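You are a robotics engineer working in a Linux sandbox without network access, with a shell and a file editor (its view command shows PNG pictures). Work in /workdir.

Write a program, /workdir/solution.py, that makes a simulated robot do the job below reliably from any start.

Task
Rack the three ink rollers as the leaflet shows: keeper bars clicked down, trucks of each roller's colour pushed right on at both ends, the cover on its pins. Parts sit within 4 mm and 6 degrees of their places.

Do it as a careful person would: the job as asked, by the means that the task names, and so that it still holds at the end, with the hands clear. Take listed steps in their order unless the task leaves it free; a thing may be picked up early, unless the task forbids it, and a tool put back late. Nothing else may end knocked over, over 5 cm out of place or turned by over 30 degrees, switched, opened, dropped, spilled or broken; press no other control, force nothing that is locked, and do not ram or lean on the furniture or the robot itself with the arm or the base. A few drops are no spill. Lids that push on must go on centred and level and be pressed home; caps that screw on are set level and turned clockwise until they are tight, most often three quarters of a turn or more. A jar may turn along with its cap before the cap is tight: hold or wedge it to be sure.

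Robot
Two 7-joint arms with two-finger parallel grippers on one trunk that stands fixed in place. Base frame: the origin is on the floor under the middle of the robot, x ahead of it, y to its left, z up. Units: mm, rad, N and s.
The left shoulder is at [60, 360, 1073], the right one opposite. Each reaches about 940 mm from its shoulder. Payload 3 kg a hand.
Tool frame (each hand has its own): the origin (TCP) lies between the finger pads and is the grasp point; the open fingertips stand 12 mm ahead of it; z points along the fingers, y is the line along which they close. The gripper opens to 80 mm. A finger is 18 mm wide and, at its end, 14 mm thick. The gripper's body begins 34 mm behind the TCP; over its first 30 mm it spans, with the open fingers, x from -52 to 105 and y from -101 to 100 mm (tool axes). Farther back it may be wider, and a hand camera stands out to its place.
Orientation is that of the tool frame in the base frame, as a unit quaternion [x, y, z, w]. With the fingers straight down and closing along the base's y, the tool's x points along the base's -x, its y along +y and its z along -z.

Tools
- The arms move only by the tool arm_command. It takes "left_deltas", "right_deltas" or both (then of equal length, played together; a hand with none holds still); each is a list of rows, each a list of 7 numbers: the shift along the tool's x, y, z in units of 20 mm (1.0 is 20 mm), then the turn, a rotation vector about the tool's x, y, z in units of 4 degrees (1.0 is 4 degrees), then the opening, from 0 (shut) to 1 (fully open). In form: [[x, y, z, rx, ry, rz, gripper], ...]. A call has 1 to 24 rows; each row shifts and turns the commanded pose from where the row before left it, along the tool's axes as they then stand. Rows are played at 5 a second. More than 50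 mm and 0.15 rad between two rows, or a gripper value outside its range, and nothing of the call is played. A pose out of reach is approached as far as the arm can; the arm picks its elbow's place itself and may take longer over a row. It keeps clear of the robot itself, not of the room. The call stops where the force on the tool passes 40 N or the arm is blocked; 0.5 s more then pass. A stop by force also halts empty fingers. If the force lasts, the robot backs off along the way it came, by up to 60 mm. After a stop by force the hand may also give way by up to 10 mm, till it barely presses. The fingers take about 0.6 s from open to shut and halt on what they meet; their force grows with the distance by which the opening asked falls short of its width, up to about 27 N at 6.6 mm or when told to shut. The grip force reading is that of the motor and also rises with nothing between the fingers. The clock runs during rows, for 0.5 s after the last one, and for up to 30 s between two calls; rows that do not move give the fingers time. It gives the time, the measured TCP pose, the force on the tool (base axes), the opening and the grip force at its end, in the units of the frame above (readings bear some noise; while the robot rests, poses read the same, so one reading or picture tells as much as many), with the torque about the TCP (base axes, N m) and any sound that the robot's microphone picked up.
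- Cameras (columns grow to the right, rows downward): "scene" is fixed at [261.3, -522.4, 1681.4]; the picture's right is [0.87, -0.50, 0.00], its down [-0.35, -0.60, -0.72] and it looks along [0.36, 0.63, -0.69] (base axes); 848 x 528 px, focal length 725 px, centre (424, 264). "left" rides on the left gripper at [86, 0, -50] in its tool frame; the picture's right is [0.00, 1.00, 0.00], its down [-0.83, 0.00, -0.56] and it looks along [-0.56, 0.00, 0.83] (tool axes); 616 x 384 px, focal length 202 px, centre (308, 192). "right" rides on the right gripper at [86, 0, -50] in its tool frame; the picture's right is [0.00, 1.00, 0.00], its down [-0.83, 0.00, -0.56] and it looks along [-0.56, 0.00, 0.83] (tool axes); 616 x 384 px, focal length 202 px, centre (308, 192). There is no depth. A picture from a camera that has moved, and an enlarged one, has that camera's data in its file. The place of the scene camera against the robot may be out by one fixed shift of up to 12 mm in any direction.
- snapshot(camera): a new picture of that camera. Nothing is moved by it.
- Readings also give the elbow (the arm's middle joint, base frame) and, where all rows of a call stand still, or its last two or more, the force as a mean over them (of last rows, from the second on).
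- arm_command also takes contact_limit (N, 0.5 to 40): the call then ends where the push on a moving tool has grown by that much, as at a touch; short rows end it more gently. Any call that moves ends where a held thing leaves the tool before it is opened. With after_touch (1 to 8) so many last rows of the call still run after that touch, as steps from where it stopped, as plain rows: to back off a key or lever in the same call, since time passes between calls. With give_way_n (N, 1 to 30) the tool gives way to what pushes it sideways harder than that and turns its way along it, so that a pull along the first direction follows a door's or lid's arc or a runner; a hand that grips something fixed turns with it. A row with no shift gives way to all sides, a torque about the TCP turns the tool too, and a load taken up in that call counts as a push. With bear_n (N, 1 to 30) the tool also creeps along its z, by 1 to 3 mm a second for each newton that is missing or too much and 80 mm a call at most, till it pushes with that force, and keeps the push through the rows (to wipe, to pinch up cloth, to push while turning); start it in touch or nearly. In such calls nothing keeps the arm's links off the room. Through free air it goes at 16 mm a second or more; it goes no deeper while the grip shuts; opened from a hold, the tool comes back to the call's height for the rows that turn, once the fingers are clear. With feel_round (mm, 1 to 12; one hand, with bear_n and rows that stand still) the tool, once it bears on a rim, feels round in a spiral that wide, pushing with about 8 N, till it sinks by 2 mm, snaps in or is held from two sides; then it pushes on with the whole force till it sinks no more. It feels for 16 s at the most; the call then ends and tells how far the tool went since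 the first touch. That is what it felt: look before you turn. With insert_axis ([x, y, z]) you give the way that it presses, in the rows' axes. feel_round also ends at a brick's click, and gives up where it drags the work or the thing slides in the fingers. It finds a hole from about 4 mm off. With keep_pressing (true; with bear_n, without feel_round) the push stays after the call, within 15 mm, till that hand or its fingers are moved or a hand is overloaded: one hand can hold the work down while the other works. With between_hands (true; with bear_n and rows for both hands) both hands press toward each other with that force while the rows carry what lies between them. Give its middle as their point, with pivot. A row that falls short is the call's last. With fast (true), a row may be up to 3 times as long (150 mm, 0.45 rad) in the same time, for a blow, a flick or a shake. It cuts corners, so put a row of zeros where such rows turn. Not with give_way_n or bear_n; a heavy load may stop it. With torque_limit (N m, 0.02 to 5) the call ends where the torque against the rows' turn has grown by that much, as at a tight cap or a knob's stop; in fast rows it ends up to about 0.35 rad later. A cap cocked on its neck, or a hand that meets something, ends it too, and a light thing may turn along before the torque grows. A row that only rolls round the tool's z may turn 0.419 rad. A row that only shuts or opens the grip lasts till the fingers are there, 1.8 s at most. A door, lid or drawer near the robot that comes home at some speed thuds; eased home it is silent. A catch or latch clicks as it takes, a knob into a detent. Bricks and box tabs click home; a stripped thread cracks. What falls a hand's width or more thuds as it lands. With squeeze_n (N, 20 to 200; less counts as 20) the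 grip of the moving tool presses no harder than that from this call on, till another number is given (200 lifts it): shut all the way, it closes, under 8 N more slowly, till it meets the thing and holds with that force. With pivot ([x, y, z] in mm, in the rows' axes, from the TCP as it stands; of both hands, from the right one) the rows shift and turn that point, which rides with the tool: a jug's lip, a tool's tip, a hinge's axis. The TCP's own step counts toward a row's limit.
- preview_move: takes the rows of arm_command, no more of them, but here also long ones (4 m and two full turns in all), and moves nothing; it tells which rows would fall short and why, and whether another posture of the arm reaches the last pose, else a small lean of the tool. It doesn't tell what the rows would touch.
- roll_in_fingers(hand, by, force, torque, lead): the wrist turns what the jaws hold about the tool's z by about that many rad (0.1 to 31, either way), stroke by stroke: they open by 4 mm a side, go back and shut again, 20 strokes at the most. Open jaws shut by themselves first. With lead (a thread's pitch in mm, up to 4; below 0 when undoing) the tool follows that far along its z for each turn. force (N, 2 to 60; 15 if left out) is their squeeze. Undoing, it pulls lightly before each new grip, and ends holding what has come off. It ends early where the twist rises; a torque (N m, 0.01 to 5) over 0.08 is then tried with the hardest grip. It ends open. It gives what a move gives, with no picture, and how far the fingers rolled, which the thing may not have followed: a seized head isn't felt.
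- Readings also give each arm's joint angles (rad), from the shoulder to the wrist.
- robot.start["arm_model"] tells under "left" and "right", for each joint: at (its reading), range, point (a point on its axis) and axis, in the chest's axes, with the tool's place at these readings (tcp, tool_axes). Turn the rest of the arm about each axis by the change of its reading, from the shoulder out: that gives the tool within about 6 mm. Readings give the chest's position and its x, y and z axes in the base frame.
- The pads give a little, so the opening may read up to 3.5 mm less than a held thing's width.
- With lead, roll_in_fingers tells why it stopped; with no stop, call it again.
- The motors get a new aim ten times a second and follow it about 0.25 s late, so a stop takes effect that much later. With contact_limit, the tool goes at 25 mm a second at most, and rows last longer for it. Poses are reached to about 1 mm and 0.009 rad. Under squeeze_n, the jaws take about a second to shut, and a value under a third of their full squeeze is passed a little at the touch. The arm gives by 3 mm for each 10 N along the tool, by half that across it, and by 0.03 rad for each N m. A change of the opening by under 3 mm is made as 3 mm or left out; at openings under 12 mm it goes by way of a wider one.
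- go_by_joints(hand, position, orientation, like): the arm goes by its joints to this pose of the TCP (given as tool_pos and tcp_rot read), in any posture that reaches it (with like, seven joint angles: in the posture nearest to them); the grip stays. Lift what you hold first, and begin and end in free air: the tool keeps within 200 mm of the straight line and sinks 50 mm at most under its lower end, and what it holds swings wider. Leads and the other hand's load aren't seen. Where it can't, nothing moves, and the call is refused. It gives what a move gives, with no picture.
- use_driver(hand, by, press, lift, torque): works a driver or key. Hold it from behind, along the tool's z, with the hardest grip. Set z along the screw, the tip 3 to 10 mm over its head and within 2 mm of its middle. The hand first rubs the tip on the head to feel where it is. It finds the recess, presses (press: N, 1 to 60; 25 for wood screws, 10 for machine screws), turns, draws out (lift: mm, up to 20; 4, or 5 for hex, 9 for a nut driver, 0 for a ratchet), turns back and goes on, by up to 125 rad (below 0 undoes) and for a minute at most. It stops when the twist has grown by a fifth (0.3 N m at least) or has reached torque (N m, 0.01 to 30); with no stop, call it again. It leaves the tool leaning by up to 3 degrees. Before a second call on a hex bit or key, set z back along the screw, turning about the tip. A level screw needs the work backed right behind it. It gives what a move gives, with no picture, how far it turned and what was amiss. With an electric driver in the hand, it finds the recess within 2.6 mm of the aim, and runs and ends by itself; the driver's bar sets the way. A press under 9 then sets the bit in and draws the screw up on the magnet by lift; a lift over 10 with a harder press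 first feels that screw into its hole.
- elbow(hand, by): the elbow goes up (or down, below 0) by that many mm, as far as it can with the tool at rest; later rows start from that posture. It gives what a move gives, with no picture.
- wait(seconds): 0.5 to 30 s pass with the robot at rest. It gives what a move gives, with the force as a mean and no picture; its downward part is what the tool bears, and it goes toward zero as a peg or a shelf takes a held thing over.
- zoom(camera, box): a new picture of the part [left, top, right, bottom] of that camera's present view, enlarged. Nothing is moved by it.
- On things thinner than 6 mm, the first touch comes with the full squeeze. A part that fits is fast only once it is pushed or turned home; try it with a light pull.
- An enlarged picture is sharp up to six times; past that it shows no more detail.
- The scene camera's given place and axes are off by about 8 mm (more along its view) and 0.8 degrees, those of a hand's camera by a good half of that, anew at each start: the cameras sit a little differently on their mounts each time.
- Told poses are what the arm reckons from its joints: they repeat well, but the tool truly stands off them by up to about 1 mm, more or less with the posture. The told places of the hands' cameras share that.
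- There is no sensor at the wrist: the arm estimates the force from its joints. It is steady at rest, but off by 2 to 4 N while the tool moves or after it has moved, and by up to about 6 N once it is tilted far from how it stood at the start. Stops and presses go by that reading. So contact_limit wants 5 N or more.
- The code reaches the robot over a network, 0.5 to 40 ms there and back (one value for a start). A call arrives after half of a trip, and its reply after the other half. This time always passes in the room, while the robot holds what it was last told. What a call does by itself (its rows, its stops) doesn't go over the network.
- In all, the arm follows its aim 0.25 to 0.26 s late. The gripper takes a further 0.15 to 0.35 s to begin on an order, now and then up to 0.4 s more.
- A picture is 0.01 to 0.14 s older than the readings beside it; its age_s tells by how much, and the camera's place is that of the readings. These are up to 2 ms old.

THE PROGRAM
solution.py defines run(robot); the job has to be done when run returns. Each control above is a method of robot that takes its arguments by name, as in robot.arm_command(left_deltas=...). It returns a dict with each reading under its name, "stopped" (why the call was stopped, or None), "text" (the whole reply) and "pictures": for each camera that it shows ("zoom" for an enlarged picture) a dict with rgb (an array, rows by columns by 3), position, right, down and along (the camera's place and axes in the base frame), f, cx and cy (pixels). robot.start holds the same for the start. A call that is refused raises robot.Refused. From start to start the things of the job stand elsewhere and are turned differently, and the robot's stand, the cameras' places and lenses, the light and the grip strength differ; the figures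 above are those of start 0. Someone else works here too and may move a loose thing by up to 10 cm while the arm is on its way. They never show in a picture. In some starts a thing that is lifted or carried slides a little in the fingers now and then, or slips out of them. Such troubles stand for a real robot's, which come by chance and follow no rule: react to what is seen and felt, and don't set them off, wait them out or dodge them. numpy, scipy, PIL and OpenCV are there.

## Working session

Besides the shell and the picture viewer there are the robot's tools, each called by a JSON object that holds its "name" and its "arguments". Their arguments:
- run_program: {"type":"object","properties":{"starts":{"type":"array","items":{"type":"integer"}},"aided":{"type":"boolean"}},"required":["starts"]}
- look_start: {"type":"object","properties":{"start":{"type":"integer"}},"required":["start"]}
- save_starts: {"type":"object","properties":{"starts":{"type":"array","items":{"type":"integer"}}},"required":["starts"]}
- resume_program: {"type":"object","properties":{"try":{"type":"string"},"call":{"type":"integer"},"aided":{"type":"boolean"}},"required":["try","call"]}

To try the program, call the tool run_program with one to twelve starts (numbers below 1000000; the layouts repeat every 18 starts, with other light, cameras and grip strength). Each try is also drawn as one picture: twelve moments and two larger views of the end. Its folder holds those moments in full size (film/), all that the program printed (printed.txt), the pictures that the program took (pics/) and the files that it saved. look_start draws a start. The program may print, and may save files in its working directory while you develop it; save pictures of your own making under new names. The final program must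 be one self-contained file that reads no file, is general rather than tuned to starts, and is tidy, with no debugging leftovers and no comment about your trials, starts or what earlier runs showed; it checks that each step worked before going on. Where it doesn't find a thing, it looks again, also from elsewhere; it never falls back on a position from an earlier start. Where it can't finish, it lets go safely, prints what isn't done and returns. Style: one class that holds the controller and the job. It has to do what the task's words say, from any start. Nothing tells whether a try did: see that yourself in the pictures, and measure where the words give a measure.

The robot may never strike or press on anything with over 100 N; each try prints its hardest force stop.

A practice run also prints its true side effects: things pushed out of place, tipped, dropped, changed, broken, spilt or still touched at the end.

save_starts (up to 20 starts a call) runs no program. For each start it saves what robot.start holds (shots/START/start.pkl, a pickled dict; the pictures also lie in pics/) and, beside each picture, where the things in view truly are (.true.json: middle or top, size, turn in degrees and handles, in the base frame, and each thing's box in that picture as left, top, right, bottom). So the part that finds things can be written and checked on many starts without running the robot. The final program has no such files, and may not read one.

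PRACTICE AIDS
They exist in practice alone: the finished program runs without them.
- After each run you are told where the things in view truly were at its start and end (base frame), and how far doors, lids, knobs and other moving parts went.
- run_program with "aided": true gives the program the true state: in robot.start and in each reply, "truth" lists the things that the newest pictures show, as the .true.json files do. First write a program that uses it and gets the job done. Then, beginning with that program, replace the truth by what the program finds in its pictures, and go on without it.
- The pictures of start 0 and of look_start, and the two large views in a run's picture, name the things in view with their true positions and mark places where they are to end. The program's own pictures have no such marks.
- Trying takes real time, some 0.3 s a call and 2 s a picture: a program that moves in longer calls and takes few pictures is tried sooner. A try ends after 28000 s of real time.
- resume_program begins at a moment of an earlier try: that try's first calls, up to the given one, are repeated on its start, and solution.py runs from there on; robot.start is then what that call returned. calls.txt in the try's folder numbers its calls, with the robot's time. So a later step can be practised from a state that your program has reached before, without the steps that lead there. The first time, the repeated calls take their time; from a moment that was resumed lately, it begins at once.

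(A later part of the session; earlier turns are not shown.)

View /workdir/tmp/a.png

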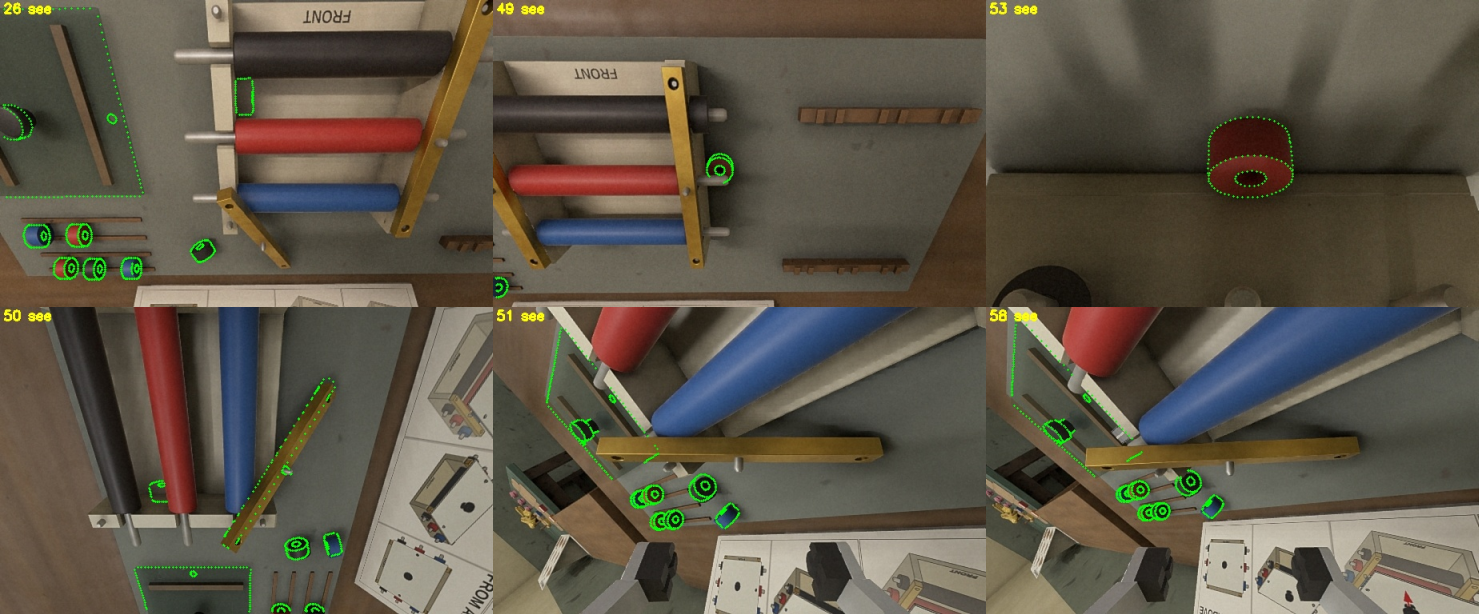

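```bash
cd /workdir && wc -l src/*.py && cat mk.sh && cat src/a_geom.py
```

```text
  285 src/a_geom.py
  297 src/b_see.py
  637 src/c_class.py
  530 src/d_job.py
 1749 total
#!/bin/bash
cd /workdir; cat src/*.py > solution.py
[ -n "$1" ] && cat dev/hooks.py >> solution.py
[ "$1" = drops ] && cat dev/drops.py >> solution.py
python3 -c "import ast;ast.parse(open('solution.py').read())"; wc -l solution.py
"""Rack three ink rollers as the leaflet shows, with two arms and their hand cameras.

Poses are 4 x 4 matrices in the base frame. Lengths are in mm, angles in degrees.
Things are found by colour, measured by fitting their edges, and taken with a grasp
that is clear and in reach both where they lie and where they are to go.
"""
from contextlib import suppress
from functools import lru_cache
from itertools import permutations, product
from types import SimpleNamespace as Record

import cv2
import numpy as np
from numpy.linalg import inv, norm
from scipy.linalg import eigh
from scipy.ndimage import maximum_filter1d
from scipy.spatial.transform import Rotation


# ---------------------------------------------------------------- poses

def shift(x=0.0, y=0.0, z=0.0):
    pose = np.eye(4)
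    pose[:3, 3] = x, y, z
    return pose


def turn(x=0.0, y=0.0, z=0.0):
    pose = np.eye(4)
    pose[:3, :3] = cv2.Rodrigues(np.radians([x, y, z], dtype=float))[0]
    return pose


def carry(pose, points):
    return np.asarray(points, float) @ pose[:3, :3].T + pose[:3, 3]


def rotation_of(pose):
    return np.degrees(cv2.Rodrigues(pose[:3, :3])[0].ravel())


def distance(a, b):
    return norm(a[:3, 3] - b[:3, 3])


def close(a, b, length, degrees):
    return distance(a, b) < length and norm(rotation_of(inv(a) @ b)) < degrees


def angle(a, b):
    return np.degrees(np.arccos(np.clip(np.dot(a, b) / norm(a) / norm(b), -1, 1)))


def blend(start, end, share):
    pose = start @ turn(*share * rotation_of(inv(start) @ end))
    pose[:3, 3] = (1 - share) * start[:3, 3] + share * end[:3, 3]
    return pose


def nudged(pose, change):
    """The pose shifted by the first three numbers, and turned about its own origin by the last three."""
    moved = turn(*change[3:]) @ pose
    moved[:3, 3] = pose[:3, 3] + change[:3]
    return moved


def doubt(spread, axes=np.eye(4)):
    """How far a pose may be off along and about the axes of another, as six independent nudges."""
    return np.kron(np.eye(2), axes[:3, :3]) * spread


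UP = np.array([0.0, 0.0, 1.0])
DOWN = turn(y=180)  # fingers down, camera on the robot's side
FLIP = turn(z=180)


# ---------------------------------------------------------------- shapes

def block(low, high):
    """A box, as (centre, half sizes, mask of the round axes)."""
    return np.add(high, low) / 2, np.abs(np.subtract(high, low)) / 2, np.zeros(3)


def rod(axis, centre, radius, length):
    along = np.eye(3)[axis]
    return np.array(centre, float), along * length / 2 + (1 - along) * radius, 1 - along


def line(start, end, step=6.0):
    """Samples of a straight edge, as rows of point and direction."""
    span = np.subtract(end, start, dtype=float)
    count = max(2, int(norm(span) / step))
    points = start + np.linspace(0, 1, count + 2)[1:-1, None] * span
    return np.hstack([points, np.tile(span / norm(span), (count, 1))])


def ring(axis, centre, radius, count=24):
    first, second = np.delete(np.eye(3), axis, 0)
    phase = np.linspace(0, 2 * np.pi, count, endpoint=False)[:, None]
    return np.hstack([centre + radius * (first * np.cos(phase) + second * np.sin(phase)),
                      second * np.cos(phase) - first * np.sin(phase)])


def corners(solid):
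    centre, half, round_axes = solid
    if round_axes.any():
        axis = round_axes.argmin()
        return np.vstack([ring(axis, centre + side * half * (1 - round_axes), half[axis - 1])[:, :3]
                          for side in (-1, 1)])
    return centre + half * np.array(list(product((-1, 1), repeat=3)))


def frame(solid, step):
    points = corners(solid)
    return [line(points[i], points[i | bit], step) for i in range(8) for bit in (1, 2, 4) if not i & bit]


def skin(solid, step):
    """Points that cover the surface of a solid."""
    centre, half, round_axes = solid
    grid = np.array(list(product(*(np.linspace(-1, 1, int(2 * h / step) + 2) for h in half))))
    grid = grid[np.abs(grid).max(1) == 1]
    return centre + half * grid / np.maximum(norm(grid * round_axes, axis=1, keepdims=True), 1) ** round_axes


def surface(body, pose, step=6):
    return carry(pose, np.vstack([skin(solid, step) for solid in body.solids]))


def shape(solids, edges=(), painted=1, marks=None):
    """A rigid body. The first `painted` solids bear its colour; `marks` are pairs of points that look unlike."""
    centres, halves, rounds = map(np.array, zip(*solids))
    points = np.vstack([corners(solid) for solid in solids])
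    return Record(solids=solids, centres=centres, halves=halves, rounds=rounds, points=points, marks=marks,
                  radii=np.where(rounds.any(1), (halves * rounds).max(1), 1e4), low=points.min(0), high=points.max(0),
                  edges=np.vstack([np.zeros((0, 6)), *edges]), painted=[corners(s) for s in solids[:painted]])


def outline(body, eye):
    """The edges that a body shows to this eye, with the contours of its rods."""
    points, sight = body.edges[:, :3], eye - body.edges[:, :3]
    sight /= norm(sight, axis=1, keepdims=True)
    plain = np.abs((sight * body.edges[:, 3:]).sum(1)) < 0.9
    if body.rounds[0, 2]:  # the near rim of a round end doesn't show from the side
        facing = sight[:, 1] * np.sign(points[:, 1])
        rim = (norm(points[:, ::2], axis=1) > 10) & ((sight * points)[:, ::2].sum(1) > 0)
        plain &= ~rim | (facing < 0) | (facing > 0.45)
    edges = [body.edges[plain]]
    for centre, half, round_axes in body.solids:
        if round_axes.any():
            along, radius = 1 - round_axes, (half * round_axes).max()
            away = (eye - centre) * round_axes
            if norm(away) > 2 * radius:
                lean = radius / norm(away)
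                away /= norm(away)
                for side in (-1, 1):
                    middle = centre + radius * (lean * away + side * np.sqrt(1 - lean ** 2) * np.cross(along, away))
                    edges.append(line(middle - half * along, middle + half * along, np.sqrt(half @ along) / 1.5))
    return np.vstack(edges)


def hides(body, points, eye, margin):
    """Which of the points the body, grown by the margin, hides from the eye (all in its frame)."""
    start = points[:, None] - body.centres
    ray = (eye - points)[:, None] + 1e-9
    one, other = (-body.halves - margin - start) / ray, (body.halves + margin - start) / ray
    enter, leave = np.minimum(one, other).max(2), np.maximum(one, other).min(2)
    a = (body.rounds * ray * ray).sum(2) + 1e-12
    b = (body.rounds * ray * start).sum(2)
    room = b * b - a * ((body.rounds * start * start).sum(2) - (body.radii + margin / 2) ** 2)
    root = np.sqrt(np.maximum(room, 0))
    enter, leave = np.maximum(enter, (-b - root) / a), np.minimum(leave, (-b + root) / a)
    return (np.maximum(enter, 0) < np.minimum(leave, 1)).any(1)


def gaps(body, points):
    """How far each of the points (in the body's frame) is outside the body."""
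    offset = np.abs(points[:, None] - body.centres)
    flat = offset - body.halves
    radial = norm(offset * body.rounds, axis=2, keepdims=True) - body.radii[:, None]
    outside = np.concatenate([np.where(body.rounds > 0, -1e4, flat), radial], axis=2)
    return (norm(np.maximum(outside, 0), axis=2) + np.minimum(outside.max(2), 0)).min(1)


def pin(x, y, foot):
    """The solid and the edges of a locating pin."""
    return rod(2, (x, y, foot + 3), 3, 6), ring(2, (x, y, foot + 9), 1.5, 8)


def rack_shape():
    solids, edges, pins = [block((-92, -90.5, 0), (92, 90.5, 12))], [], []
    profile = [(-92, 12), (-92, 66)]
    for x in (-56, 0, 56):
        profile += [(x - 7.25, 66), (x - 5.25, 63), (x - 5.25, 51), (x + 5.25, 51), (x + 5.25, 63), (x + 7.25, 66)]
    profile += [(92, 66), (92, 12)]
    for side in (-1, 1):
        inner, outer = 76.5 * side, 90.5 * side
        solids.append(block((-92, inner, 0), (92, outer, 51)))
        for low, high in ((-92, -61.25), (-50.75, -5.25), (5.25, 50.75), (61.25, 92)):
            solids += [block((low, inner, 0), (high, outer, 63)), block((low + 2, inner, 0), (high - 2, outer, 66))]
        edges += [line((a[0], y, a[1]), (b[0], y, b[1]), 5)
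                  for y in (inner, outer) for a, b in zip(profile, profile[1:])]
        edges += [line((x, inner, z), (x, outer, z), 4) for x, z in profile[1:-1]]
        edges.append(line((92 * side, -76.5, 12), (92 * side, 76.5, 12), 10))
        pins += [pin(x, 83.5 * side, 66) for x in (-78, 78)]
    return shape(solids + [solid for solid, _ in pins], edges + [tip for _, tip in pins], len(solids))


def roller_shape():
    solids = [rod(1, (0, 0, 0), 13.9, 150)] + [rod(1, (0, y, 0), 4.9, 39) for y in (-94.5, 94.5)]
    return shape(solids, [ring(1, (0, side * y, 0), radius, count) for side in (-1, 1)
                          for y, radius, count in ((74.8, 13.7, 40), (75, 4.9, 32), (118, 3.4, 12))])


def truck_shape():
    return shape([rod(1, (0, 0, 0), 13.9, 13.8)], [ring(1, (0, y, 0), radius, count)
                                                   for y in (-6.9, 6.9) for radius, count in ((13.8, 48), (5.1, 20))])


def bar_shape():
    body, (post, tip) = block((-7, -88, 0), (7, 88, 12)), pin(0, 0, 12)
    holes = [ring(2, (0, y, z), 3.5, 16) for y in (-78, 78) for z in (0, 12)]
    on_post = np.array(list(product((0,), (-2, -1, 0, 1, 2), (15, 16.5, 18, 19.5))))
    beside = on_post + 9 * np.outer(np.sign(on_post[:, 1] + 0.5), (0, 1, 0))
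    return shape([body, post], frame(body, 8) + holes + [tip, ring(2, (0, 0, 12), 3, 10)], 1, (on_post, beside))


def cover_shape():
    plate = block((-80.2, -95.2, 0), (80.2, 95.2, 3))
    rim = corners(plate)[[1, 3, 7, 5, 1]]
    edges = [line(a, b, 5) for a, b in zip(rim, rim[1:])]
    border = np.vstack(edges)[:, :3]
    edges += [ring(2, (0, y, 3), 4, 16) for y in (-83.5, 83.5)] + [ring(2, (0, 0, z), 13.6, 32) for z in (16, 28)]
    return shape([rod(2, (0, 0, 22), 13.8, 12), rod(2, (0, 0, 9.5), 9, 13), plate], edges, 2,
                 (0.95 * border, 1.05 * border))


def board_shape():
    plate = block((-155, -390, -12), (155, 390, 0))
    rim = corners(plate)[[1, 3, 7, 5, 1]]
    rails = [block((x - 2.75, -350, 0), (x + 2.75, -200, 4)) for x in (62, 88.4, 115, 141.3)]
    rails += [block((x - 8, 184, 0), (x + 8, 364, 22)) for x in (-90, 90)]
    rails += [block((-120, y - 5, 0), (10, y + 5, 8)) for y in (-335, -225)]
    return shape([plate] + rails, [line(a, b, 12) for a, b in zip(rim, rim[1:])])


def leaflet_shape():
    """The page, with x up along it from its lower edge and z toward the reader."""
    page = block((0, -210, -3), (300, 210, 0))
    rim = corners(page)[[1, 3, 7, 5, 1]]
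    return shape([page], [line(a, b, 12) for a, b in zip(rim, rim[1:])])


SHAPES = {"rack": rack_shape(), "roller": roller_shape(), "truck": truck_shape(), "bar": bar_shape(),
          "cover": cover_shape(), "board": board_shape(), "leaflet": leaflet_shape()}
GROUND = shape([block((-155, -390, -100), (155, 390, 0)), block((-1000, -1000, -100), (1000, 1000, -12))])


def finger_solids(gap):
    return [block((-width, side * (gap / 2 + inner), back), (width, side * (gap / 2 + outer), front))
            for side in (-1, 1)
            for width, inner, outer, back, front in ((9, 0, 14.3, -6, 10.5), (10, 7, 21, -15, -6),
                                                     (10.5, 11, 27, -34, -15))]


PALM = block((-22, -101, -112), (22, 101, -34))


def hand_shape(gap):
    """The fingers and the palm as the hand's own camera sees them."""
    edges = [((8.7, 1.5, 9.97), (8.7, 8, 9.97)), ((8.98, 9.35, 7), (8.98, 9.35, -6)),
             ((8.98, 14.28, 7), (8.98, 14.28, -6)), ((9.11, 9, -5.84), (9.11, 13.5, -5.84)),
             ((9, 7.96, -5.84), (-7, 7.96, -5.84)), ((-7.8, 1.5, -5.8), (-7.8, 7, -5.8))]
    return shape(finger_solids(gap) + [PALM],
                 [line(*(np.add(edge, (0, gap / 2, 0)) * (1, side, 1)), 1.0) for edge in edges for side in (-1, 1)])


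@lru_cache
def hand_skin(gap):
    """Points all over the hand, and the room that each of them wants."""
    fingers = np.vstack([skin(solid, 4) for solid in finger_solids(gap)])
    body = np.vstack([skin(PALM, 8), skin(block((-53, -25, -86), (-22, 25, -45)), 8),
                      skin(block((76, -15, -88), (112, 15, -50)), 8), skin(block((22, -6, -102), (76, 6, -72)), 8),
                      skin(block((-46, -46, -260), (46, 46, -112)), 23)])
    return np.vstack([fingers, body]), np.r_[np.full(len(fingers), 1.0), np.full(len(body), 2.5)]
```

```bash
cd /workdir && cat src/b_see.py
```

```text
# ---------------------------------------------------------------- pictures

MOUNT = shift(86.2, 0, -50.4) @ turn(z=90) @ turn(x=-34.2)  # a hand camera in its tool's frame
DRAWS = np.random.default_rng(0).normal(size=(1500, 6)) * np.linspace(0, 1.2, 1500)[:, None] ** 0.25


def make_view(picture, hand, tool, gap):
    rgb = np.asarray(picture["rgb"], np.float32)
    return Record(hand=hand, tool=tool, gap=gap, fingers=Record(body=hand_shape(gap), pose=tool),
                  rgb=rgb, tones=cv2.GaussianBlur(16 * np.sqrt(rgb + 4), (0, 0), 0.8), f=picture["f"],
                  centre=np.array([picture["cx"], picture["cy"]]) - 0.5, limits=np.array(rgb.shape[1::-1]))


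def pixels(view, points):
    """Where points, given in the camera's frame, are in the picture."""
    return view.centre + view.f * points[..., :2] / np.maximum(points[..., 2:], 1.0)


def sample(image, spots):
    spots = spots.astype(np.float32)
    return cv2.remap(image, spots[..., 0], spots[..., 1], cv2.INTER_LINEAR, borderMode=cv2.BORDER_REPLICATE)


def edge_profiles(view, spots, normals, reach):
    """The contrast across each expected edge, at offsets of half a pixel out to the reach."""
    offsets = np.arange(-reach - 0.5, reach + 0.6, 0.5)
    across = spots[:, None] + offsets[:, None] * normals[:, None]
    along = (normals[:, ::-1] * (-1, 1))[:, None]
    tones = sum(sample(view.tones, across + step * along) for step in (-2, 0, 2)) / 3
    return offsets[1:-1], norm(tones[:, 2:] - tones[:, :-2], axis=2)


def nearest_edges(offsets, contrast, width):
    """The offset and the contrast of the likeliest edge in each profile."""
    middle = contrast[:, 1:-1]
    peaks = (middle >= contrast[:, :-2]) & (middle > contrast[:, 2:]) & (middle > 2.0)
    merit = peaks * np.minimum(middle, 12) * np.exp(-0.5 * (offsets[1:-1] / width[:, None]) ** 2)
    rows, best = np.arange(len(merit)), merit.argmax(1) + 1
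    before, peak, after = (contrast[rows, best + step] for step in (-1, 0, 1))
    found = offsets[best] + 0.25 * (before - after) / np.minimum(before - 2 * peak + after, -1e-6)
    seen = merit.max(1) > 0.01
    return np.where(seen, found, 0), seen * peak


def contrast_along(traces, offsets):
    """The contrast along the traced edges at these offsets, which is low where an edge does run that way."""
    splits = np.split(offsets, np.cumsum([len(t.spots) for t in traces]))
    return np.concatenate([edge_profiles(t.view, t.spots + offset[:, None] * t.normals, t.normals[:, ::-1] * (-1, 1),
                                         0)[1][:, 0] for t, offset in zip(traces, splits)])


# Mean and scatter of log(R / G), log(B / G) and log(G), all taken against the board's grey.
PAINTS = (("grey", (-0.005, 0.015, -0.1), (0.018, 0.025, 0.28)), ("grey", (0, -0.015, -0.9), (0.02, 0.04, 0.3)),
          ("wood", (0.19, -0.15, -0.4), (0.05, 0.08, 0.5)), ("wood", (0.27, -0.38, -1.2), (0.05, 0.08, 0.3)),
          ("pale", (0.05, -0.04, 0.42), (0.03, 0.04, 0.22)), ("pale", (0.01, 0.06, 0.5), (0.03, 0.04, 0.22)),
          ("black", (0.038, 0.08, -0.4), (0.018, 0.025, 0.25)), ("black", (0.062, 0.04, -0.85), (0.02, 0.035, 0.25)),
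          ("black", (0.075, -0.01, -1.5), (0.03, 0.05, 0.35)), ("black", (0.17, -0.09, -1.65), (0.035, 0.07, 0.27)),
          ("green", (-0.08, -0.04, -0.35), (0.03, 0.03, 0.3)), ("brass", (0.23, -0.74, -0.05), (0.06, 0.12, 0.3)),
          ("red", (0.95, -0.04, -0.65), (0.2, 0.1, 0.55)), ("blue", (-0.36, 0.5, -0.45), (0.1, 0.1, 0.45)))
INKS = ("black", "red", "blue")


def shade(rgb, low, high):
    """The typical colour of the pixels between two percentiles of brightness."""
    light = rgb.sum(2)
    return np.median(rgb[(light >= np.percentile(light, low)) & (light <= np.percentile(light, high))], 0)


def paint_map(view, grey):
    """For each pixel, the name of the nearest paint."""
    red, green, blue = np.log((cv2.GaussianBlur(view.rgb, (0, 0), 1.3) + 4) / (grey + 4)).transpose(2, 0, 1)
    tint = np.dstack([red - green, blue - green, green])
    misfit = [(((tint - mean) / scatter) ** 2).sum(2) / 2 + np.log(scatter).sum() for _, mean, scatter in PAINTS]
    return np.array([name for name, _, _ in PAINTS])[np.argmin(misfit, 0)]


def ink_order(panel):
    """The three inks in the order in which a drawing's rows show them, or None if one is missing."""
    red, green, blue = np.log((panel + 4) / (np.percentile(panel, 90, axis=(0, 1)) + 4)).transpose(2, 0, 1)
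    masks = {"red": red - green > 0.5, "blue": blue - red > 0.5, "black": np.max([red, green, blue], 0) < -0.8}
    rows = {}
    for ink, mask in masks.items():
        count, _, stats, centres = cv2.connectedComponentsWithStats(
            cv2.morphologyEx(mask.astype(np.uint8), cv2.MORPH_OPEN, np.ones((3, 3))))
        if count < 2 or stats[1:, 4].max() < 60:
            return None
        rows[ink] = centres[1 + stats[1:, 4].argmax(), 1]
    return sorted(INKS, key=rows.get)


def fill(size, outlines):
    """A mask of the convex hulls of these sets of pixels."""
    mask = np.zeros(size, np.uint8)
    for spots in outlines:
        cv2.fillConvexPoly(mask, cv2.convexHull(np.rint(8 * np.clip(spots, -5000, 5000)).astype(np.int32)), 1, shift=3)
    return mask


def centroid(spots):
    moments = cv2.moments(cv2.convexHull(spots.astype(np.float32)))
    return np.array([moments["m10"], moments["m01"]]) / max(moments["m00"], 1e-6)


def best_match(evidence, outlines, rim):
    """How well a silhouette matches the evidence (up to 1.5) at its best place, and the shift to there."""
    corner = np.vstack(outlines).min(0) - rim - 1
    inside = fill(np.ceil(np.vstack(outlines).max(0) - corner + rim + 2).astype(int)[::-1],
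                  [spots - corner for spots in outlines])
    around = cv2.dilate(inside, np.ones((2 * rim + 1,) * 2)) - inside
    template = (inside / inside.sum() - 0.5 * around / around.sum()).astype(np.float32)
    _, score, _, place = cv2.minMaxLoc(cv2.filter2D(evidence, -1, template, borderType=cv2.BORDER_CONSTANT))
    return score, place - np.array(template.shape[::-1]) // 2 - corner


def headings(rest, first, last, step):
    return [turn(z=yaw) @ rest for yaw in range(first, last, step)]


# The ways a thing can rest on a level top. One pose of each group is tried against its edges.
RESTS = {"roller": [headings(shift(z=14), 0, 180, 4)],
         "truck": [headings(shift(z=14), yaw, yaw + 30, 10) for yaw in range(0, 180, 30)] + [[shift(z=7) @ turn(x=90)]],
         "bar": [headings(shift(z=height) @ turn(y=roll) @ shift(z=-6), 0, 180, 3)
                 for roll, height in ((0, 6), (90, 7), (-90, 7), (180, 6))],
         "cover": [[turn(z=yaw)] for yaw in range(0, 180, 10)]}
PARTS = [("roller", ink) for ink in INKS] + [("cover", "black"), ("bar", "brass")] + [("truck", ink) for ink in INKS]


def make_thing(kind, colour, pose, state="loose"):
    return Record(kind=kind, colour=colour, pose=pose, state=state, body=SHAPES[kind])


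def clearance(things, points, most):
    """How near the points come to any of the things, if that is less than the most."""
    for thing in things:
        local = carry(inv(thing.pose), points)
        near = np.maximum(thing.body.low - local, local - thing.body.high).max(1) < most
        most = gaps(thing.body, local[near]).min(initial=most)
    return most


def without(things, thing):
    return [other for other in things if other is not thing]


BENCH = 750.0  # a bench's usual height, where the search for the rack begins
SPREADS = {"roller": (2.5, 2.5, 0.8, 0.7, 0.7, 2), "truck": (1.2, 1.2, 1, 2, 2, 10),
           "bar": (2, 2, 1, 0.5, 0.5, 1.5), "cover": (2, 2, 3, 0.5, 0.5, 4)}
# The scores of a fit that leaves no doubt, of one to act on, and of the poorest that counts as a sighting.
SURE, FAIR = 0.65, 0.5
LEAST = {"roller": 0.35, "truck": 0.45, "bar": 0.3, "cover": 0.4}


# ---------------------------------------------------------------- grasps

GRAZE = -1.5  # the least spare room with which a grasp is still tried by touch, while there is a choice
NO_PLAN = Record(cost=np.inf)
TIP = 12.0  # how far the fingertips stand ahead of the tool's origin
ACROSS = turn(z=-90) @ DOWN  # closing along a thing's x, with the camera toward its +y


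def grasp(pose, opening, width, cost, final, snug=0.0):
    """A tool pose in a thing's frame, met from `snug` higher up its z. A `final` one can seat the thing."""
    return Record(pose=pose, opening=opening, width=width, cost=cost, final=final, snug=snug)


def truck_grasps():
    """Over the rim, with the fingers kept back from the face that leads, or over the two faces."""
    grasps = [grasp(shift(z=4.5) @ DOWN, 26, 14, 8, False)]
    for pitch, side in product((0, 8, 16, 24, 30, 36, 43, 50, 65, 80, 90), (1, -1)):
        depth, tilt = min(4.5 + pitch / 10, 6), np.radians(pitch)
        offset = 9 * np.cos(tilt) + (TIP - depth) * np.sin(tilt) - 4.2
        pose = shift(y=side * offset) @ ACROSS @ turn(y=-side * pitch) @ shift(z=-depth)
        grasps.append(grasp(pose, 38, 27.6, pitch / 5, side > 0 and pitch < 30))
    return grasps


def bar_grasps():
    """By the pin, with a corner of the fingers on the bar's top, or by the body beside the pin."""
    by_pin = ((0, 9, 0, 0), (6, 8.5, 0, 2), (12, 7, 0, 4), (20, 5, 0, 7),
              (80, -2.8, 0, 3), (90, -4.5, 0, 5), (100, -5, 2.1, 20))
    grasps = [grasp(shift(side * corner, 0, 12 + out) @ DOWN @ turn(y=side * pitch) @ shift(9 * side, 0, -TIP),
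                    22, 6, cost, pitch < 45, 3.0) for pitch, corner, out, cost in by_pin for side in (1, -1)]
    for roll, y, camera, pitch, slack in product((0, 90, 180), (-18, 18), (np.eye(4), FLIP), (0, 20), (12, 5)):
        width = 12 if roll == 90 else 14
        pose = shift(0, y, 6) @ turn(y=roll) @ shift(z=9 + pitch / 8) @ ACROSS @ camera @ turn(y=pitch)
        grasps.append(grasp(pose, width + slack, width, 14 - slack + pitch / 4, False))
    return grasps


def roller_grasps():
    """By the middle or, where that is crowded, with the very ends of the fingers or nearer to one end."""
    return [grasp(shift(y=y) @ ACROSS @ turn(y=pitch) @ shift(z=-depth), opening, 27.8,
                  depth + abs(pitch) + (44 - opening) + abs(y) / 2, y == 0)
            for y, pitch in [(0, 0), (0, 12), (0, -12), (0, 25), (0, -25), (30, 0), (-30, 0), (55, 0), (-55, 0)]
            for depth, opening in ((0, 44), (3, 44), (3, 34), (7, 31))]


GRASPS = {"truck": truck_grasps(), "bar": bar_grasps(), "roller": roller_grasps(),
          "cover": [grasp(shift(z=20) @ turn(z=yaw) @ ACROSS @ turn(y=pitch), 48, 27.2, yaw / 10 + abs(pitch), True)
                    for pitch in (0, 12, -12) for yaw in (0, 90)]}
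# Shut fingertips at a point, with their ends or, if they lean, with their lower edge.
SHUT_TIPS = [grasp(DOWN @ turn(y=pitch) @ shift(9 * np.sign(pitch), 0, -TIP), 0, 0, 0, False)
             for pitch in (0, 15, -15, 30, -30, 45, -45)]
ASTRIDE = grasp(shift(y=32) @ ACROSS, 16, 0, 0, False)  # beyond a seated truck, a finger on each side of its shaft
# How far a thing may sit off its grasp, along and about the tool's axes.
PLAY = {"truck": (2, 0.3, 2, 0.5, 4, 0.7), "roller": (2, 0.3, 2, 0.5, 2, 0.5),
        "bar": (1.5, 0.3, 1.5, 1, 4, 2), "cover": (1.5, 0.3, 2, 1, 2, 4)}
# How far before its seat a thing is lined up, and for how much of the way it may catch on something.
ENTRY = {"roller": (28, 20), "bar": (12, 8), "truck": (33, 12), "cover": (12, 8)}
# The ways to put a thing down on the table, each with its cost. A tilted thing drops on to its foot when let go.
# A bar that has to stay on its side doesn't point its pin away from the robot: from there it can't be righted.
PUTS = {"roller": [(0, turn(z=yaw)) for yaw in (0, 90, 180, 270)],
        "cover": [(0, turn(z=yaw)) for yaw in (0, 180)],
        "truck": [(abs(tilt), turn(z=yaw) @ turn(x=tilt)) for tilt in (0, 8, -8, 16, -16) for yaw in (90, 270)]
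        + [(70, turn(z=yaw) @ turn(x=face)) for face in (90, -90) for yaw in (0, 90, 180, 270)],
        "bar": [(abs(tilt) / 3, turn(z=yaw) @ turn(y=tilt))
                for tilt in (0, 20, -20, 35, -35) for yaw in (0, 90, 180, 270)]
        + [(70 + abs(yaw) / 9, turn(z=yaw) @ turn(y=-90) @ end) for yaw in (0, 90, -90) for end in (np.eye(4), FLIP)]
        + [(140, turn(z=yaw) @ turn(y=180)) for yaw in (90, 270)]}


def spun(kind, pose):
    """The pose, and those that a round thing looks the same in when it is rolled about its axis."""
    spins = [0]
    if kind in ("roller", "truck"):
        spins = (0, 8, -8, 16, -16, 25, -25, 34, -34, 43, -43) if pose[2, 2] > 0.7 else range(0, 360, 15)
    return [pose @ turn(y=spin) for spin in spins]


def twins(kind, pose):
    """The poses in which a thing looks the same as in this one."""
    return spun(kind, pose) + spun(kind, pose @ FLIP)


def lean(pose):
    """The turn that takes straight down to the tool's z."""
    axis = np.cross(-UP, pose[:3, 2])
    return axis / (norm(axis) + 1e-9) * angle(-UP, pose[:3, 2])


def backed(pose, length):
    """The tool pose drawn back as steeply as it can go in the plane of its fingers."""
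    way = UP - pose[2, 1] * pose[:3, 1]
    return shift(*way / norm(way) * length) @ pose


def steps(start, end, step):
    count = max(distance(start, end) / step, norm(rotation_of(inv(start) @ end)) / min(8, step), 1)
    return [blend(start, end, share) for share in np.linspace(0, 1, int(np.ceil(count)) + 1)[1:]]


def cube(centre, half):
    return centre + np.array(half) * np.array(list(product((-1, 1), repeat=3)))


def bounds(body, pose, margin):
    return carry(pose, cube((body.low + body.high) / 2, (body.high - body.low) / 2 + margin))


def around(pose, reach, step):
    """Poses shifted about this one on a level grid, the nearest first."""
    grid = product(*(range(-r, r + 1, step) for r in reach))
    return [shift(*pose[:3, :3] @ (x, y, 0)) @ pose for x, y in sorted(grid, key=norm)]


# ---------------------------------------------------------------- the job

HANDS = ("left", "right")
PARK = {"left": shift(380, 450, BENCH + 280) @ DOWN, "right": shift(380, -450, BENCH + 280) @ DOWN}
LOOKOUTS = ((520, 180), (500, 0), (520, 380), (400, 150), (640, 200))
# Places to look down on, in the board's frame: first the board itself, then the table round it.
SWEEP = ((10, 270), (60, 0), (20, -250), (110, -200), (-80, -120), (-240, -250), (-240, 0), (-240, 250),
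         (0, 460), (190, 340), (0, -460), (190, -340))
# Tool places over the rack (x, y, z, yaw, opening) from which a camera is measured.
STATIONS = {"left": ((0, 0, 170, 0, 80), (0, 40, 140, -90, 30), (0, 0, 170, -170, 80)),
            "right": ((-70, -80, 170, 0, 80), (-20, -100, 140, 90, 30))}
# Free places on the table in front of the board, in the board's frame.
SPOTS = {"truck": [(-255, y) for y in (-130, -40, -220, 50, -310, 140)] + [(-335, y) for y in (-130, -40, -220, 50)],
         "other": [(-255, y) for y in (320, 230, 410, 140, 50, -130, -310)]}
# Sideways corrections for a thing that has caught on the way to its seat.
RETRIES = ((0, 0), (0, 0), (0, 1.3), (0, -1.3), (1.3, 0), (-1.3, 0))


def task_list(order):
    """The leaflet's steps, each with its part, its seat in the rack's frame, and the way that it goes in."""
    slots = list(zip(order, (-56, 0, 56)))
    sides = (("left", np.eye(4)), ("right", FLIP))
    tasks = [(f"the {ink} roller", "roller", ink, shift(x, 0, 56)) for ink, x in slots]
    tasks += [(f"the {side} keeper bar", "bar", "brass", facing @ shift(0, 83.5, 66) @ turn(z=90))
              for side, facing in sides]
    tasks += [(f"the {side} {ink} truck", "truck", ink, shift(x, 0, 56) @ facing @ shift(y=97.5))
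              for side, facing in sides for ink, x in slots]
    tasks.append(("the cover", "cover", "black", shift(z=78)))
    return [Record(name=name, kind=kind, colour=colour, seat=seat, thing=None, done=False, tries=0,
                   way=-seat[:3, 1 if kind == "truck" else 2]) for name, kind, colour, seat in tasks]
```

```bash
cd /workdir && sed -n 1,330p src/c_class.py
```

```text
class RollerJob:
    """The controller of both arms, and the job that it does with them."""

    def __init__(self, robot):
        self.robot, self.reading = robot, robot.start
        self.aim = {hand: self.tool(hand) for hand in HANDS}
        self.opening = dict.fromkeys(HANDS, 80.0)
        self.mount = dict.fromkeys(HANDS, MOUNT)
        self.grey = {}
        model = robot.start["arm_model"]
        self.shoulder = {hand: np.add(robot.start["chest position"], model[hand]["point"][0]) for hand in HANDS}
        self.mid_roll = {hand: np.degrees(np.mean(model[hand]["range"][6])) * np.sign(model[hand]["axis"][6][2])
                         for hand in HANDS}
        self.things, self.rack, self.board, self.held = [], None, None, None
        self.rack_lost, self.graze = 0, GRAZE
        self.tasks, self.clues, self.mislaid, self.shunned, self.sounds = [], [], [], [], []

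    # ------------------------------------------------------------ moving

    def tool(self, hand):
        pose = shift(*self.reading[hand + "_tool_pos"])
        pose[:3, :3] = Rotation.from_quat(self.reading[hand + "_tcp_rot"]).as_matrix()
        return pose

    def gap(self, hand):
        return self.reading[hand + "_finger_gap"]

    def rows(self, hand, poses):
        moves = [inv(last) @ pose for last, pose in zip([self.aim[hand]] + poses, poses)]
        return [[*map(float, move[:3, 3] / 20), *map(float, rotation_of(move) / 4), self.opening[hand] / 80]
                for move in moves]

    def play(self, hand, poses, **options):
        """Take the hand through these poses, one a row. Returns why it stopped early, if it did."""
        stop = None
        while poses and not stop:
            batch, poses = poses[:24], poses[24:]
            self.reading = self.robot.arm_command(**{hand + "_deltas": self.rows(hand, batch)}, **options)
            self.sounds.append(str(self.reading.get("heard") or ""))
            if "pop" in self.sounds[-1]:
                self.unseat("bar")
            stop = self.reading["stopped"]
            self.aim[hand] = self.tool(hand) if stop else batch[-1]
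        held = self.held
        if held and held.hand == hand:
            held.pose = self.tool(hand) @ held.grip
            if abs(self.gap(hand) - held.width + 1) > 3:
                self.lose(held)
                raise RuntimeError(f"the {held.kind} slipped out of the fingers")
        return stop

    def follow(self, hand, poses):
        """Move through free air, and come to rest at the last pose."""
        stop = self.play(hand, poses + poses[-1:])
        if not stop and distance(self.tool(hand), poses[-1]) > 2.5:
            self.correct(hand, poses[-1], 1.0)
        if stop or distance(self.tool(hand), poses[-1]) > 5:
            self.aim[hand] = self.tool(hand)
            self.shunned.append((hand, poses[-1]))
            raise RuntimeError(f"the {hand} hand didn't get where it was sent ({stop or 'out of reach'})")

    def correct(self, hand, pose, gain):
        now = self.tool(hand)
        error = np.r_[pose[:3, 3] - now[:3, 3], rotation_of(pose @ inv(now))]
        return self.play(hand, steps(self.aim[hand], nudged(self.aim[hand], gain * error), 20) + [
            nudged(self.aim[hand], gain * error)])

    def line_up(self, hand, pose, span=20.0):
        """Go straight to the pose, and trim until points this far out along the tool's y are true."""
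        self.follow(hand, steps(self.aim[hand], pose, 12))
        ends = [(0, span, 0), (0, -span, 0)]
        for trial in range(7):
            if norm(carry(self.tool(hand), ends) - carry(pose, ends), axis=1).max() < 0.45 + 0.06 * trial:
                break
            self.correct(hand, pose, 0.7)

    def push(self, hand, way, length, limit, step):
        """Go straight on in steps of this size, till the way is done or the push has grown by the limit."""
        return self.play(hand, steps(self.aim[hand], shift(*way * length) @ self.aim[hand], step), contact_limit=limit)

    def set_fingers(self, hand, opening):
        """Open or shut the fingers, and once more if that has pushed the hand aside."""
        self.opening[hand] = opening
        if self.play(hand, [self.aim[hand]] * 3):
            self.play(hand, [self.aim[hand]] * 3)

    def wrist(self, hand, pose):
        """The middle of the wrist when the tool is at this pose."""
        flange = carry(pose, (0, 0, -207))
        inward = self.shoulder[hand] - flange
        inward -= (inward @ pose[:3, 2]) * pose[:3, 2]
        return flange + 88 * inward / norm(inward)

    def heading(self, hand, pose):
        """The tool's turn about the vertical, counted as the last joint winds, and how far that is off its middle."""
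        upright = inv(turn(*lean(pose))) @ pose
        outward = pose[:3, 3] - self.shoulder[hand]
        middle = np.degrees(np.arctan2(outward[1], outward[0])) + self.mid_roll[hand]
        off = (np.degrees(np.arctan2(-upright[1, 0], -upright[0, 0])) - middle + 180) % 360 - 180
        return middle + off, off

    def strain(self, hand, pose):
        """A cost for the arm's being at this pose, which is infinite out of reach."""
        stretch, tilt = norm(self.wrist(hand, pose) - self.shoulder[hand]), angle(-UP, pose[:3, 2])
        twist = abs(self.heading(hand, pose)[1])
        if not 230 < stretch < 710 or tilt > 47 or twist > 150 - tilt / 3:
            return np.inf
        failures = sum(other == hand and close(pose, bad, 70, 7) for other, bad in self.shunned)
        return tilt / 4 + max(0.0, stretch - 670) / 5 + max(0.0, twist - 125) / 5 + 25 * failures

    def raised(self, pose):
        """The pose, lifted to where the hand and its load pass over everything."""
        base = self.rack.pose[2, 3] if self.rack else BENCH
        return shift(z=max(0.0, base + 140 + angle(-UP, pose[:3, 2]) - pose[2, 3])) @ pose

    def skimming(self, pose):
        """The pose, lifted only so far that the hand and its load are well clear of everything."""
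        part, high = self.held, self.raised(pose)
        points = np.vstack([hand_skin(part.width)[0][::5], surface(part.body, part.grip, 12)])
        pose = shift(z=max(0.0, self.board.pose[2, 3] + 55 - carry(pose, points)[:, 2].min())) @ pose
        while pose[2, 3] < high[2, 3] and clearance(without(self.things, part), carry(pose, points), 20) < 20:
            pose = shift(z=8) @ pose
        return pose

    def detour(self, start, end):
        """The shortest way between two points that keeps a load from passing over the open rack, if there is one."""
        def open_to(way):
            points = carry(inv(self.rack.pose), np.vstack([np.linspace(a, b, 40) for a, b in zip(way, way[1:])]))
            return np.abs(points[:, :2]).max(1).min() > 100

        posts = carry(self.rack.pose, list(product((-140, 125), (-140, 140), [start[2] - self.rack.pose[2, 3]])))
        ways = [np.array([start, *via, end]) for count in range(3) for via in permutations(posts, count)]
        return min(filter(open_to, ways), key=lambda way: norm(np.diff(way, axis=0), axis=1).sum(), default=ways[0])

    def route(self, hand, start, end, step):
        """Up, across with the wrist turning the way that its joint allows, and down."""
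        if close(start, end, 32, 21):
            return steps(start, end, step)
        way = np.array([start[:3, 3], end[:3, 3]])
        way = self.detour(*way) if self.held else way
        marks = np.r_[0, np.cumsum(norm(np.diff(way, axis=0), axis=1) + 1e-6)]
        first, last = (np.r_[lean(pose), self.heading(hand, pose)[0]] for pose in (start, end))
        count = int(max(marks[-1], 5.5 * (norm(last[:3] - first[:3]) + abs(last[3] - first[3]))) / step) + 1
        across = []
        for share in np.linspace(0, 1, count + 1):
            *leaning, heading = first + share * (last - first)
            place = [np.interp(share * marks[-1], marks, values) for values in way.T]
            pose = shift(*place) @ turn(*leaning) @ turn(z=heading) @ DOWN
            across.append(self.skimming(pose) if self.held else self.raised(pose))
        heights = maximum_filter1d([pose[2, 3] for pose in across], 3)
        across = [shift(z=height - pose[2, 3]) @ pose for pose, height in zip(across, heights)]
        return [pose for leg in zip([start] + across, across + [end]) for pose in steps(*leg, 1.1 * step)]

    def travel(self, hand, pose):
        """Bring the hand to the pose, with the other one out of its way."""
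        other = HANDS[hand == "left"]
        if distance(self.aim[other], PARK[other]) > 20:
            self.park(other)
        self.unwind(hand)
        self.follow(hand, self.route(hand, self.aim[hand], pose, 30 if self.held else 44))

    def park(self, hand):
        self.unwind(hand)
        self.follow(hand, self.route(hand, self.aim[hand], PARK[hand], 44))

    def unwind(self, hand):
        """If the shoulder's joints have wound up against each other, sort them out where the upper arm is upright."""
        first, _, third = self.reading[hand + "_joint angles"][:3]
        if first * third < 0 and min(abs(first), abs(third)) > 1.2:
            place = [515.0, 360.0 if hand == "left" else -360.0, BENCH + 170]
            self.play(hand, self.route(hand, self.aim[hand], shift(*place) @ DOWN, 30))
            with suppress(self.robot.Refused):
                self.reading = self.robot.elbow(hand=hand, by=200)
                self.reading = self.robot.go_by_joints(hand=hand, position=place, orientation=[0, 1, 0, 0],
                                                       like=list(self.robot.start[hand + "_joint angles"]))
            self.aim[hand] = self.tool(hand)

    def reaches(self, hand, poses):
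        """Whether the robot itself finds all the way through these poses in reach."""
        path = [self.aim[hand]]
        for pose in poses:
            legs = self.route(hand, path[-1], pose, 44)
            path += [legs[i] for i in np.unique(np.linspace(0, len(legs) - 1, 7).round().astype(int))[1:]] or legs
        try:
            return "every row is in reach" in self.robot.preview_move(
                **{hand + "_deltas": self.rows(hand, path[1:])})["text"]
        except self.robot.Refused:
            return False

    # ------------------------------------------------------------ measuring

    def look(self, hand, points=None):
        """A picture by the hand's camera, enlarged on these points."""
        tool, box = self.tool(hand), np.array([[0, 0], [616, 384]])
        if points is not None:
            lens = self.robot.start["pictures"][hand]
            spots = pixels(Record(f=lens["f"], centre=np.array([lens["cx"], lens["cy"]])),
                           carry(inv(tool @ self.mount[hand]), points))
            box = np.array([np.clip(spots.min(0), 0, box[1] - 60), np.clip(spots.max(0), 60, box[1])])
        picture = self.robot.zoom(camera=hand, box=[int(round(edge)) for edge in box.ravel()])["pictures"]["zoom"]
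        return make_view(picture, hand, tool, self.gap(hand))

    def camera(self, view):
        return view.tool @ self.mount[view.hand]

    def project(self, view, points):
        return pixels(view, carry(inv(self.camera(view)), points))

    def cast(self, view, spot, height):
        """The point at this height that a pixel shows."""
        camera = self.camera(view)
        ray = camera[:3, :3] @ np.r_[(spot - view.centre) / view.f, 1]
        return camera[:3, 3] + ray * (height - camera[2, 3]) / min(ray[2], -0.05)

    def hidden(self, view, points, thing=None):
        """Which of the points are out of the picture, or behind something other than the thing."""
        camera, spots = self.camera(view), self.project(view, points)
        out = (carry(inv(camera), points)[:, 2] < 10) | (spots < 3).any(1) | (spots > view.limits - 4).any(1)
        for other in [view.fingers] + [t for t in self.things if t.kind not in ("cover", "board") and t is not thing]:
            back, margin = inv(other.pose), 1.2 if other is view.fingers else -0.8
            out[~out] = hides(other.body, carry(back, points[~out]), carry(back, camera[:3, 3]), margin)
        return out

    def trace(self, view, thing, pose):
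        """The thing's edges in the picture, and how far they move as the thing or the camera does."""
        camera, edges = self.camera(view), thing.body.edges
        if thing is not view.fingers:
            eye = carry(inv(pose), camera[:3, 3])
            edges = outline(thing.body, eye)
            edges = edges[~hides(thing.body, edges[:, :3], eye, -0.35) | (thing.kind == "cover") & (edges[:, 2] < 4)]
            edges = edges[~self.hidden(view, carry(pose, edges[:, :3]), thing)]
        relative, back = inv(camera) @ pose, camera[:3, :3].T
        points = carry(relative, edges[:, :3])
        planes = np.cross(points, edges[:, 3:] @ relative[:3, :3].T)
        planes /= norm(planes[:, :2], axis=1, keepdims=True) + 1e-9
        slopes = view.f * planes / points[:, 2:]
        levers = np.radians(np.cross(points - relative[:3, 3], slopes))
        return Record(view=view, spots=pixels(view, points), normals=planes[:, :2],
                      by_thing=np.hstack([slopes @ back, levers @ back]) * (thing is not view.fingers),
                      by_camera=-np.hstack([slopes, np.radians(np.cross(points, slopes))]))

    def fit(self, sights, pose, unsure, play=(0,) * 6, rounds=(1, 0.5, 0.25)):
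        """Fit a pose to (view, thing) pairs. Returns it with a score (0 to 1) for the edges that are seen there.

        The score is low where few edges are seen, or none of those that fix the pose in some direction.
        `unsure` is the doubt about the pose, and `play` how far the camera may be off on its mount.
        Random draws find the neighbourhood in the given rounds, then least squares settle it.
        """
        hand, free = sights[0][0].hand, np.r_[unsure.any(0), play] > 0
        mount, change = self.mount[hand], np.zeros(12)
        for index, size in enumerate((*rounds, 0.4, 0.25, 0.12, 0.06, 0.03)):
            now = nudged(pose, unsure @ change[:6])
            traces = [self.trace(view, thing, view.tool if thing is view.fingers else now) for view, thing in sights]
            traces = [t for t in traces if len(t.spots)]
            if sum(len(t.spots) for t in traces) < 12:
                return pose, 0.0
            slopes = np.vstack([np.hstack([t.by_thing @ unsure, t.by_camera * play]) for t in traces])
            widths = norm(slopes, axis=1) * size
            reach = int(min(2.5 * np.median(widths), 120)) + 4
            profiles = [edge_profiles(t.view, t.spots, t.normals, reach) for t in traces]
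            offsets, contrast = profiles[0][0], np.vstack([profile for _, profile in profiles])
            if index < len(rounds):
                merit = maximum_filter1d(np.sqrt(np.clip(contrast - 1.5, 0, 9)), 2 * int(np.median(widths) / 3) + 1)
                draws = size * np.hstack([DRAWS, DRAWS]) * free
                cells = np.clip(np.rint(2 * (slopes @ draws.T + reach)).astype(int), 0, 4 * reach)
                votes = np.take_along_axis(merit, cells, 1).mean(0)
                change += draws[(votes - 0.01 * ((change + draws) ** 2).sum(1)).argmax()]
            else:
                width = np.clip(widths / 2, 1.5, None)
                found, peak = nearest_edges(offsets, contrast, width)
                step = np.zeros(12)
                for _ in range(4):
                    trust = np.minimum(peak / 12, 1) / (1 + (2.5 * (found - slopes @ step) / width) ** 2)
                    step = np.linalg.solve(slopes.T * trust @ slopes + np.eye(12), slopes.T * trust @ found - change)
                change += step
            self.mount[hand] = mount @ nudged(np.eye(4), change[6:] * play)
        scale = np.median([norm(t.by_camera[:, :3], axis=1).mean() for t in traces])
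        seen = (contrast_along(traces, found) < peak / 2) & (np.abs(found - slopes @ step) < np.clip(scale / 4, 1, 2))
        weakest = eigh(*(rows.T @ rows + np.eye(6) for rows in (slopes[seen, :6], slopes[:, :6])))[0][0]
        return nudged(pose, unsure @ change[:6]), np.sqrt(seen.mean() * min(weakest, seen.mean()))

    def best_fit(self, sights, starts, unsure, enough=SURE, trust=lambda pose: 1.0):
        """The best fit from several starting poses, each score being weighed by the trust in its pose."""
        best = starts[0], 0.0
        for start in starts:
            pose, score = self.fit(sights, start, unsure)
            if score > best[1]:
                best = max(best, (pose, score * trust(pose)), key=lambda result: result[1])
            if best[1] > enough:
                break
        return best

    def scan(self, view, poses):
        """The few among very many poses at which the picture best shows the top of the rack, with what is in it."""
        bodies = [(SHAPES["rack"], np.eye(4))] + [(task.thing.body, task.seat) for task in self.tasks if task.thing]
        outlines = [(outline(body, 1e4 * UP), seat) for body, seat in bodies]
        edges = np.vstack([np.c_[carry(seat, own[:, :3]), own[:, 3:] @ seat[:3, :3].T] for own, seat in outlines])
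        for body, seat in bodies:
            edges = edges[~hides(body, carry(inv(seat), edges[:, :3]), 1e4 * UP, -0.35) & (edges[:, 5] == 0)]
        tones, merits = cv2.GaussianBlur(view.tones, (0, 0), 1.2), []
        for batch in np.array_split(inv(self.camera(view)) @ poses, len(poses) // 500 + 1):
            spots, ahead = (pixels(view, points @ batch[:, :3, :3].transpose(0, 2, 1) + batch[:, None, :3, 3])
                            for points in (edges[:, :3], edges[:, :3] + edges[:, 3:]))
            along = 1.5 * (ahead - spots) / norm(ahead - spots, axis=2, keepdims=True)
            changes = [norm(sample(tones, spots + way) - sample(tones, spots - way), axis=2)
                       for way in (along[..., ::-1] * (-1, 1), along)]
            across, lengthwise = np.sqrt(np.minimum(changes, 25))
            merits += list(((across - lengthwise) * ((spots > 0) & (spots < view.limits)).all(2)).mean(1))
        best = []
        for index in np.argsort(merits)[:-300:-1]:
            if all(distance(poses[index], other) > 15 for other in best):
                best.append(poses[index])
        return best[:6]

    # ------------------------------------------------------------ finding

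    def silhouette(self, view, pose, point_sets):
        return [self.project(view, carry(pose, points)) for points in point_sets]

    def ground(self, point):
        """The height of the board or, beside it, of the table."""
        x, y, _ = carry(inv(self.board.pose), point)
        return self.board.pose[2, 3] - (0 if abs(x) < 155 and abs(y) < 390 else 12)

    def tops(self, view, spot, kind):
        """The heights that something seen at this pixel may rest on. There are none beyond the table."""
        def seen_on(thing, height):
            return carry(inv(thing.pose), self.cast(view, spot, thing.pose[2, 3] + height))[:2]
```

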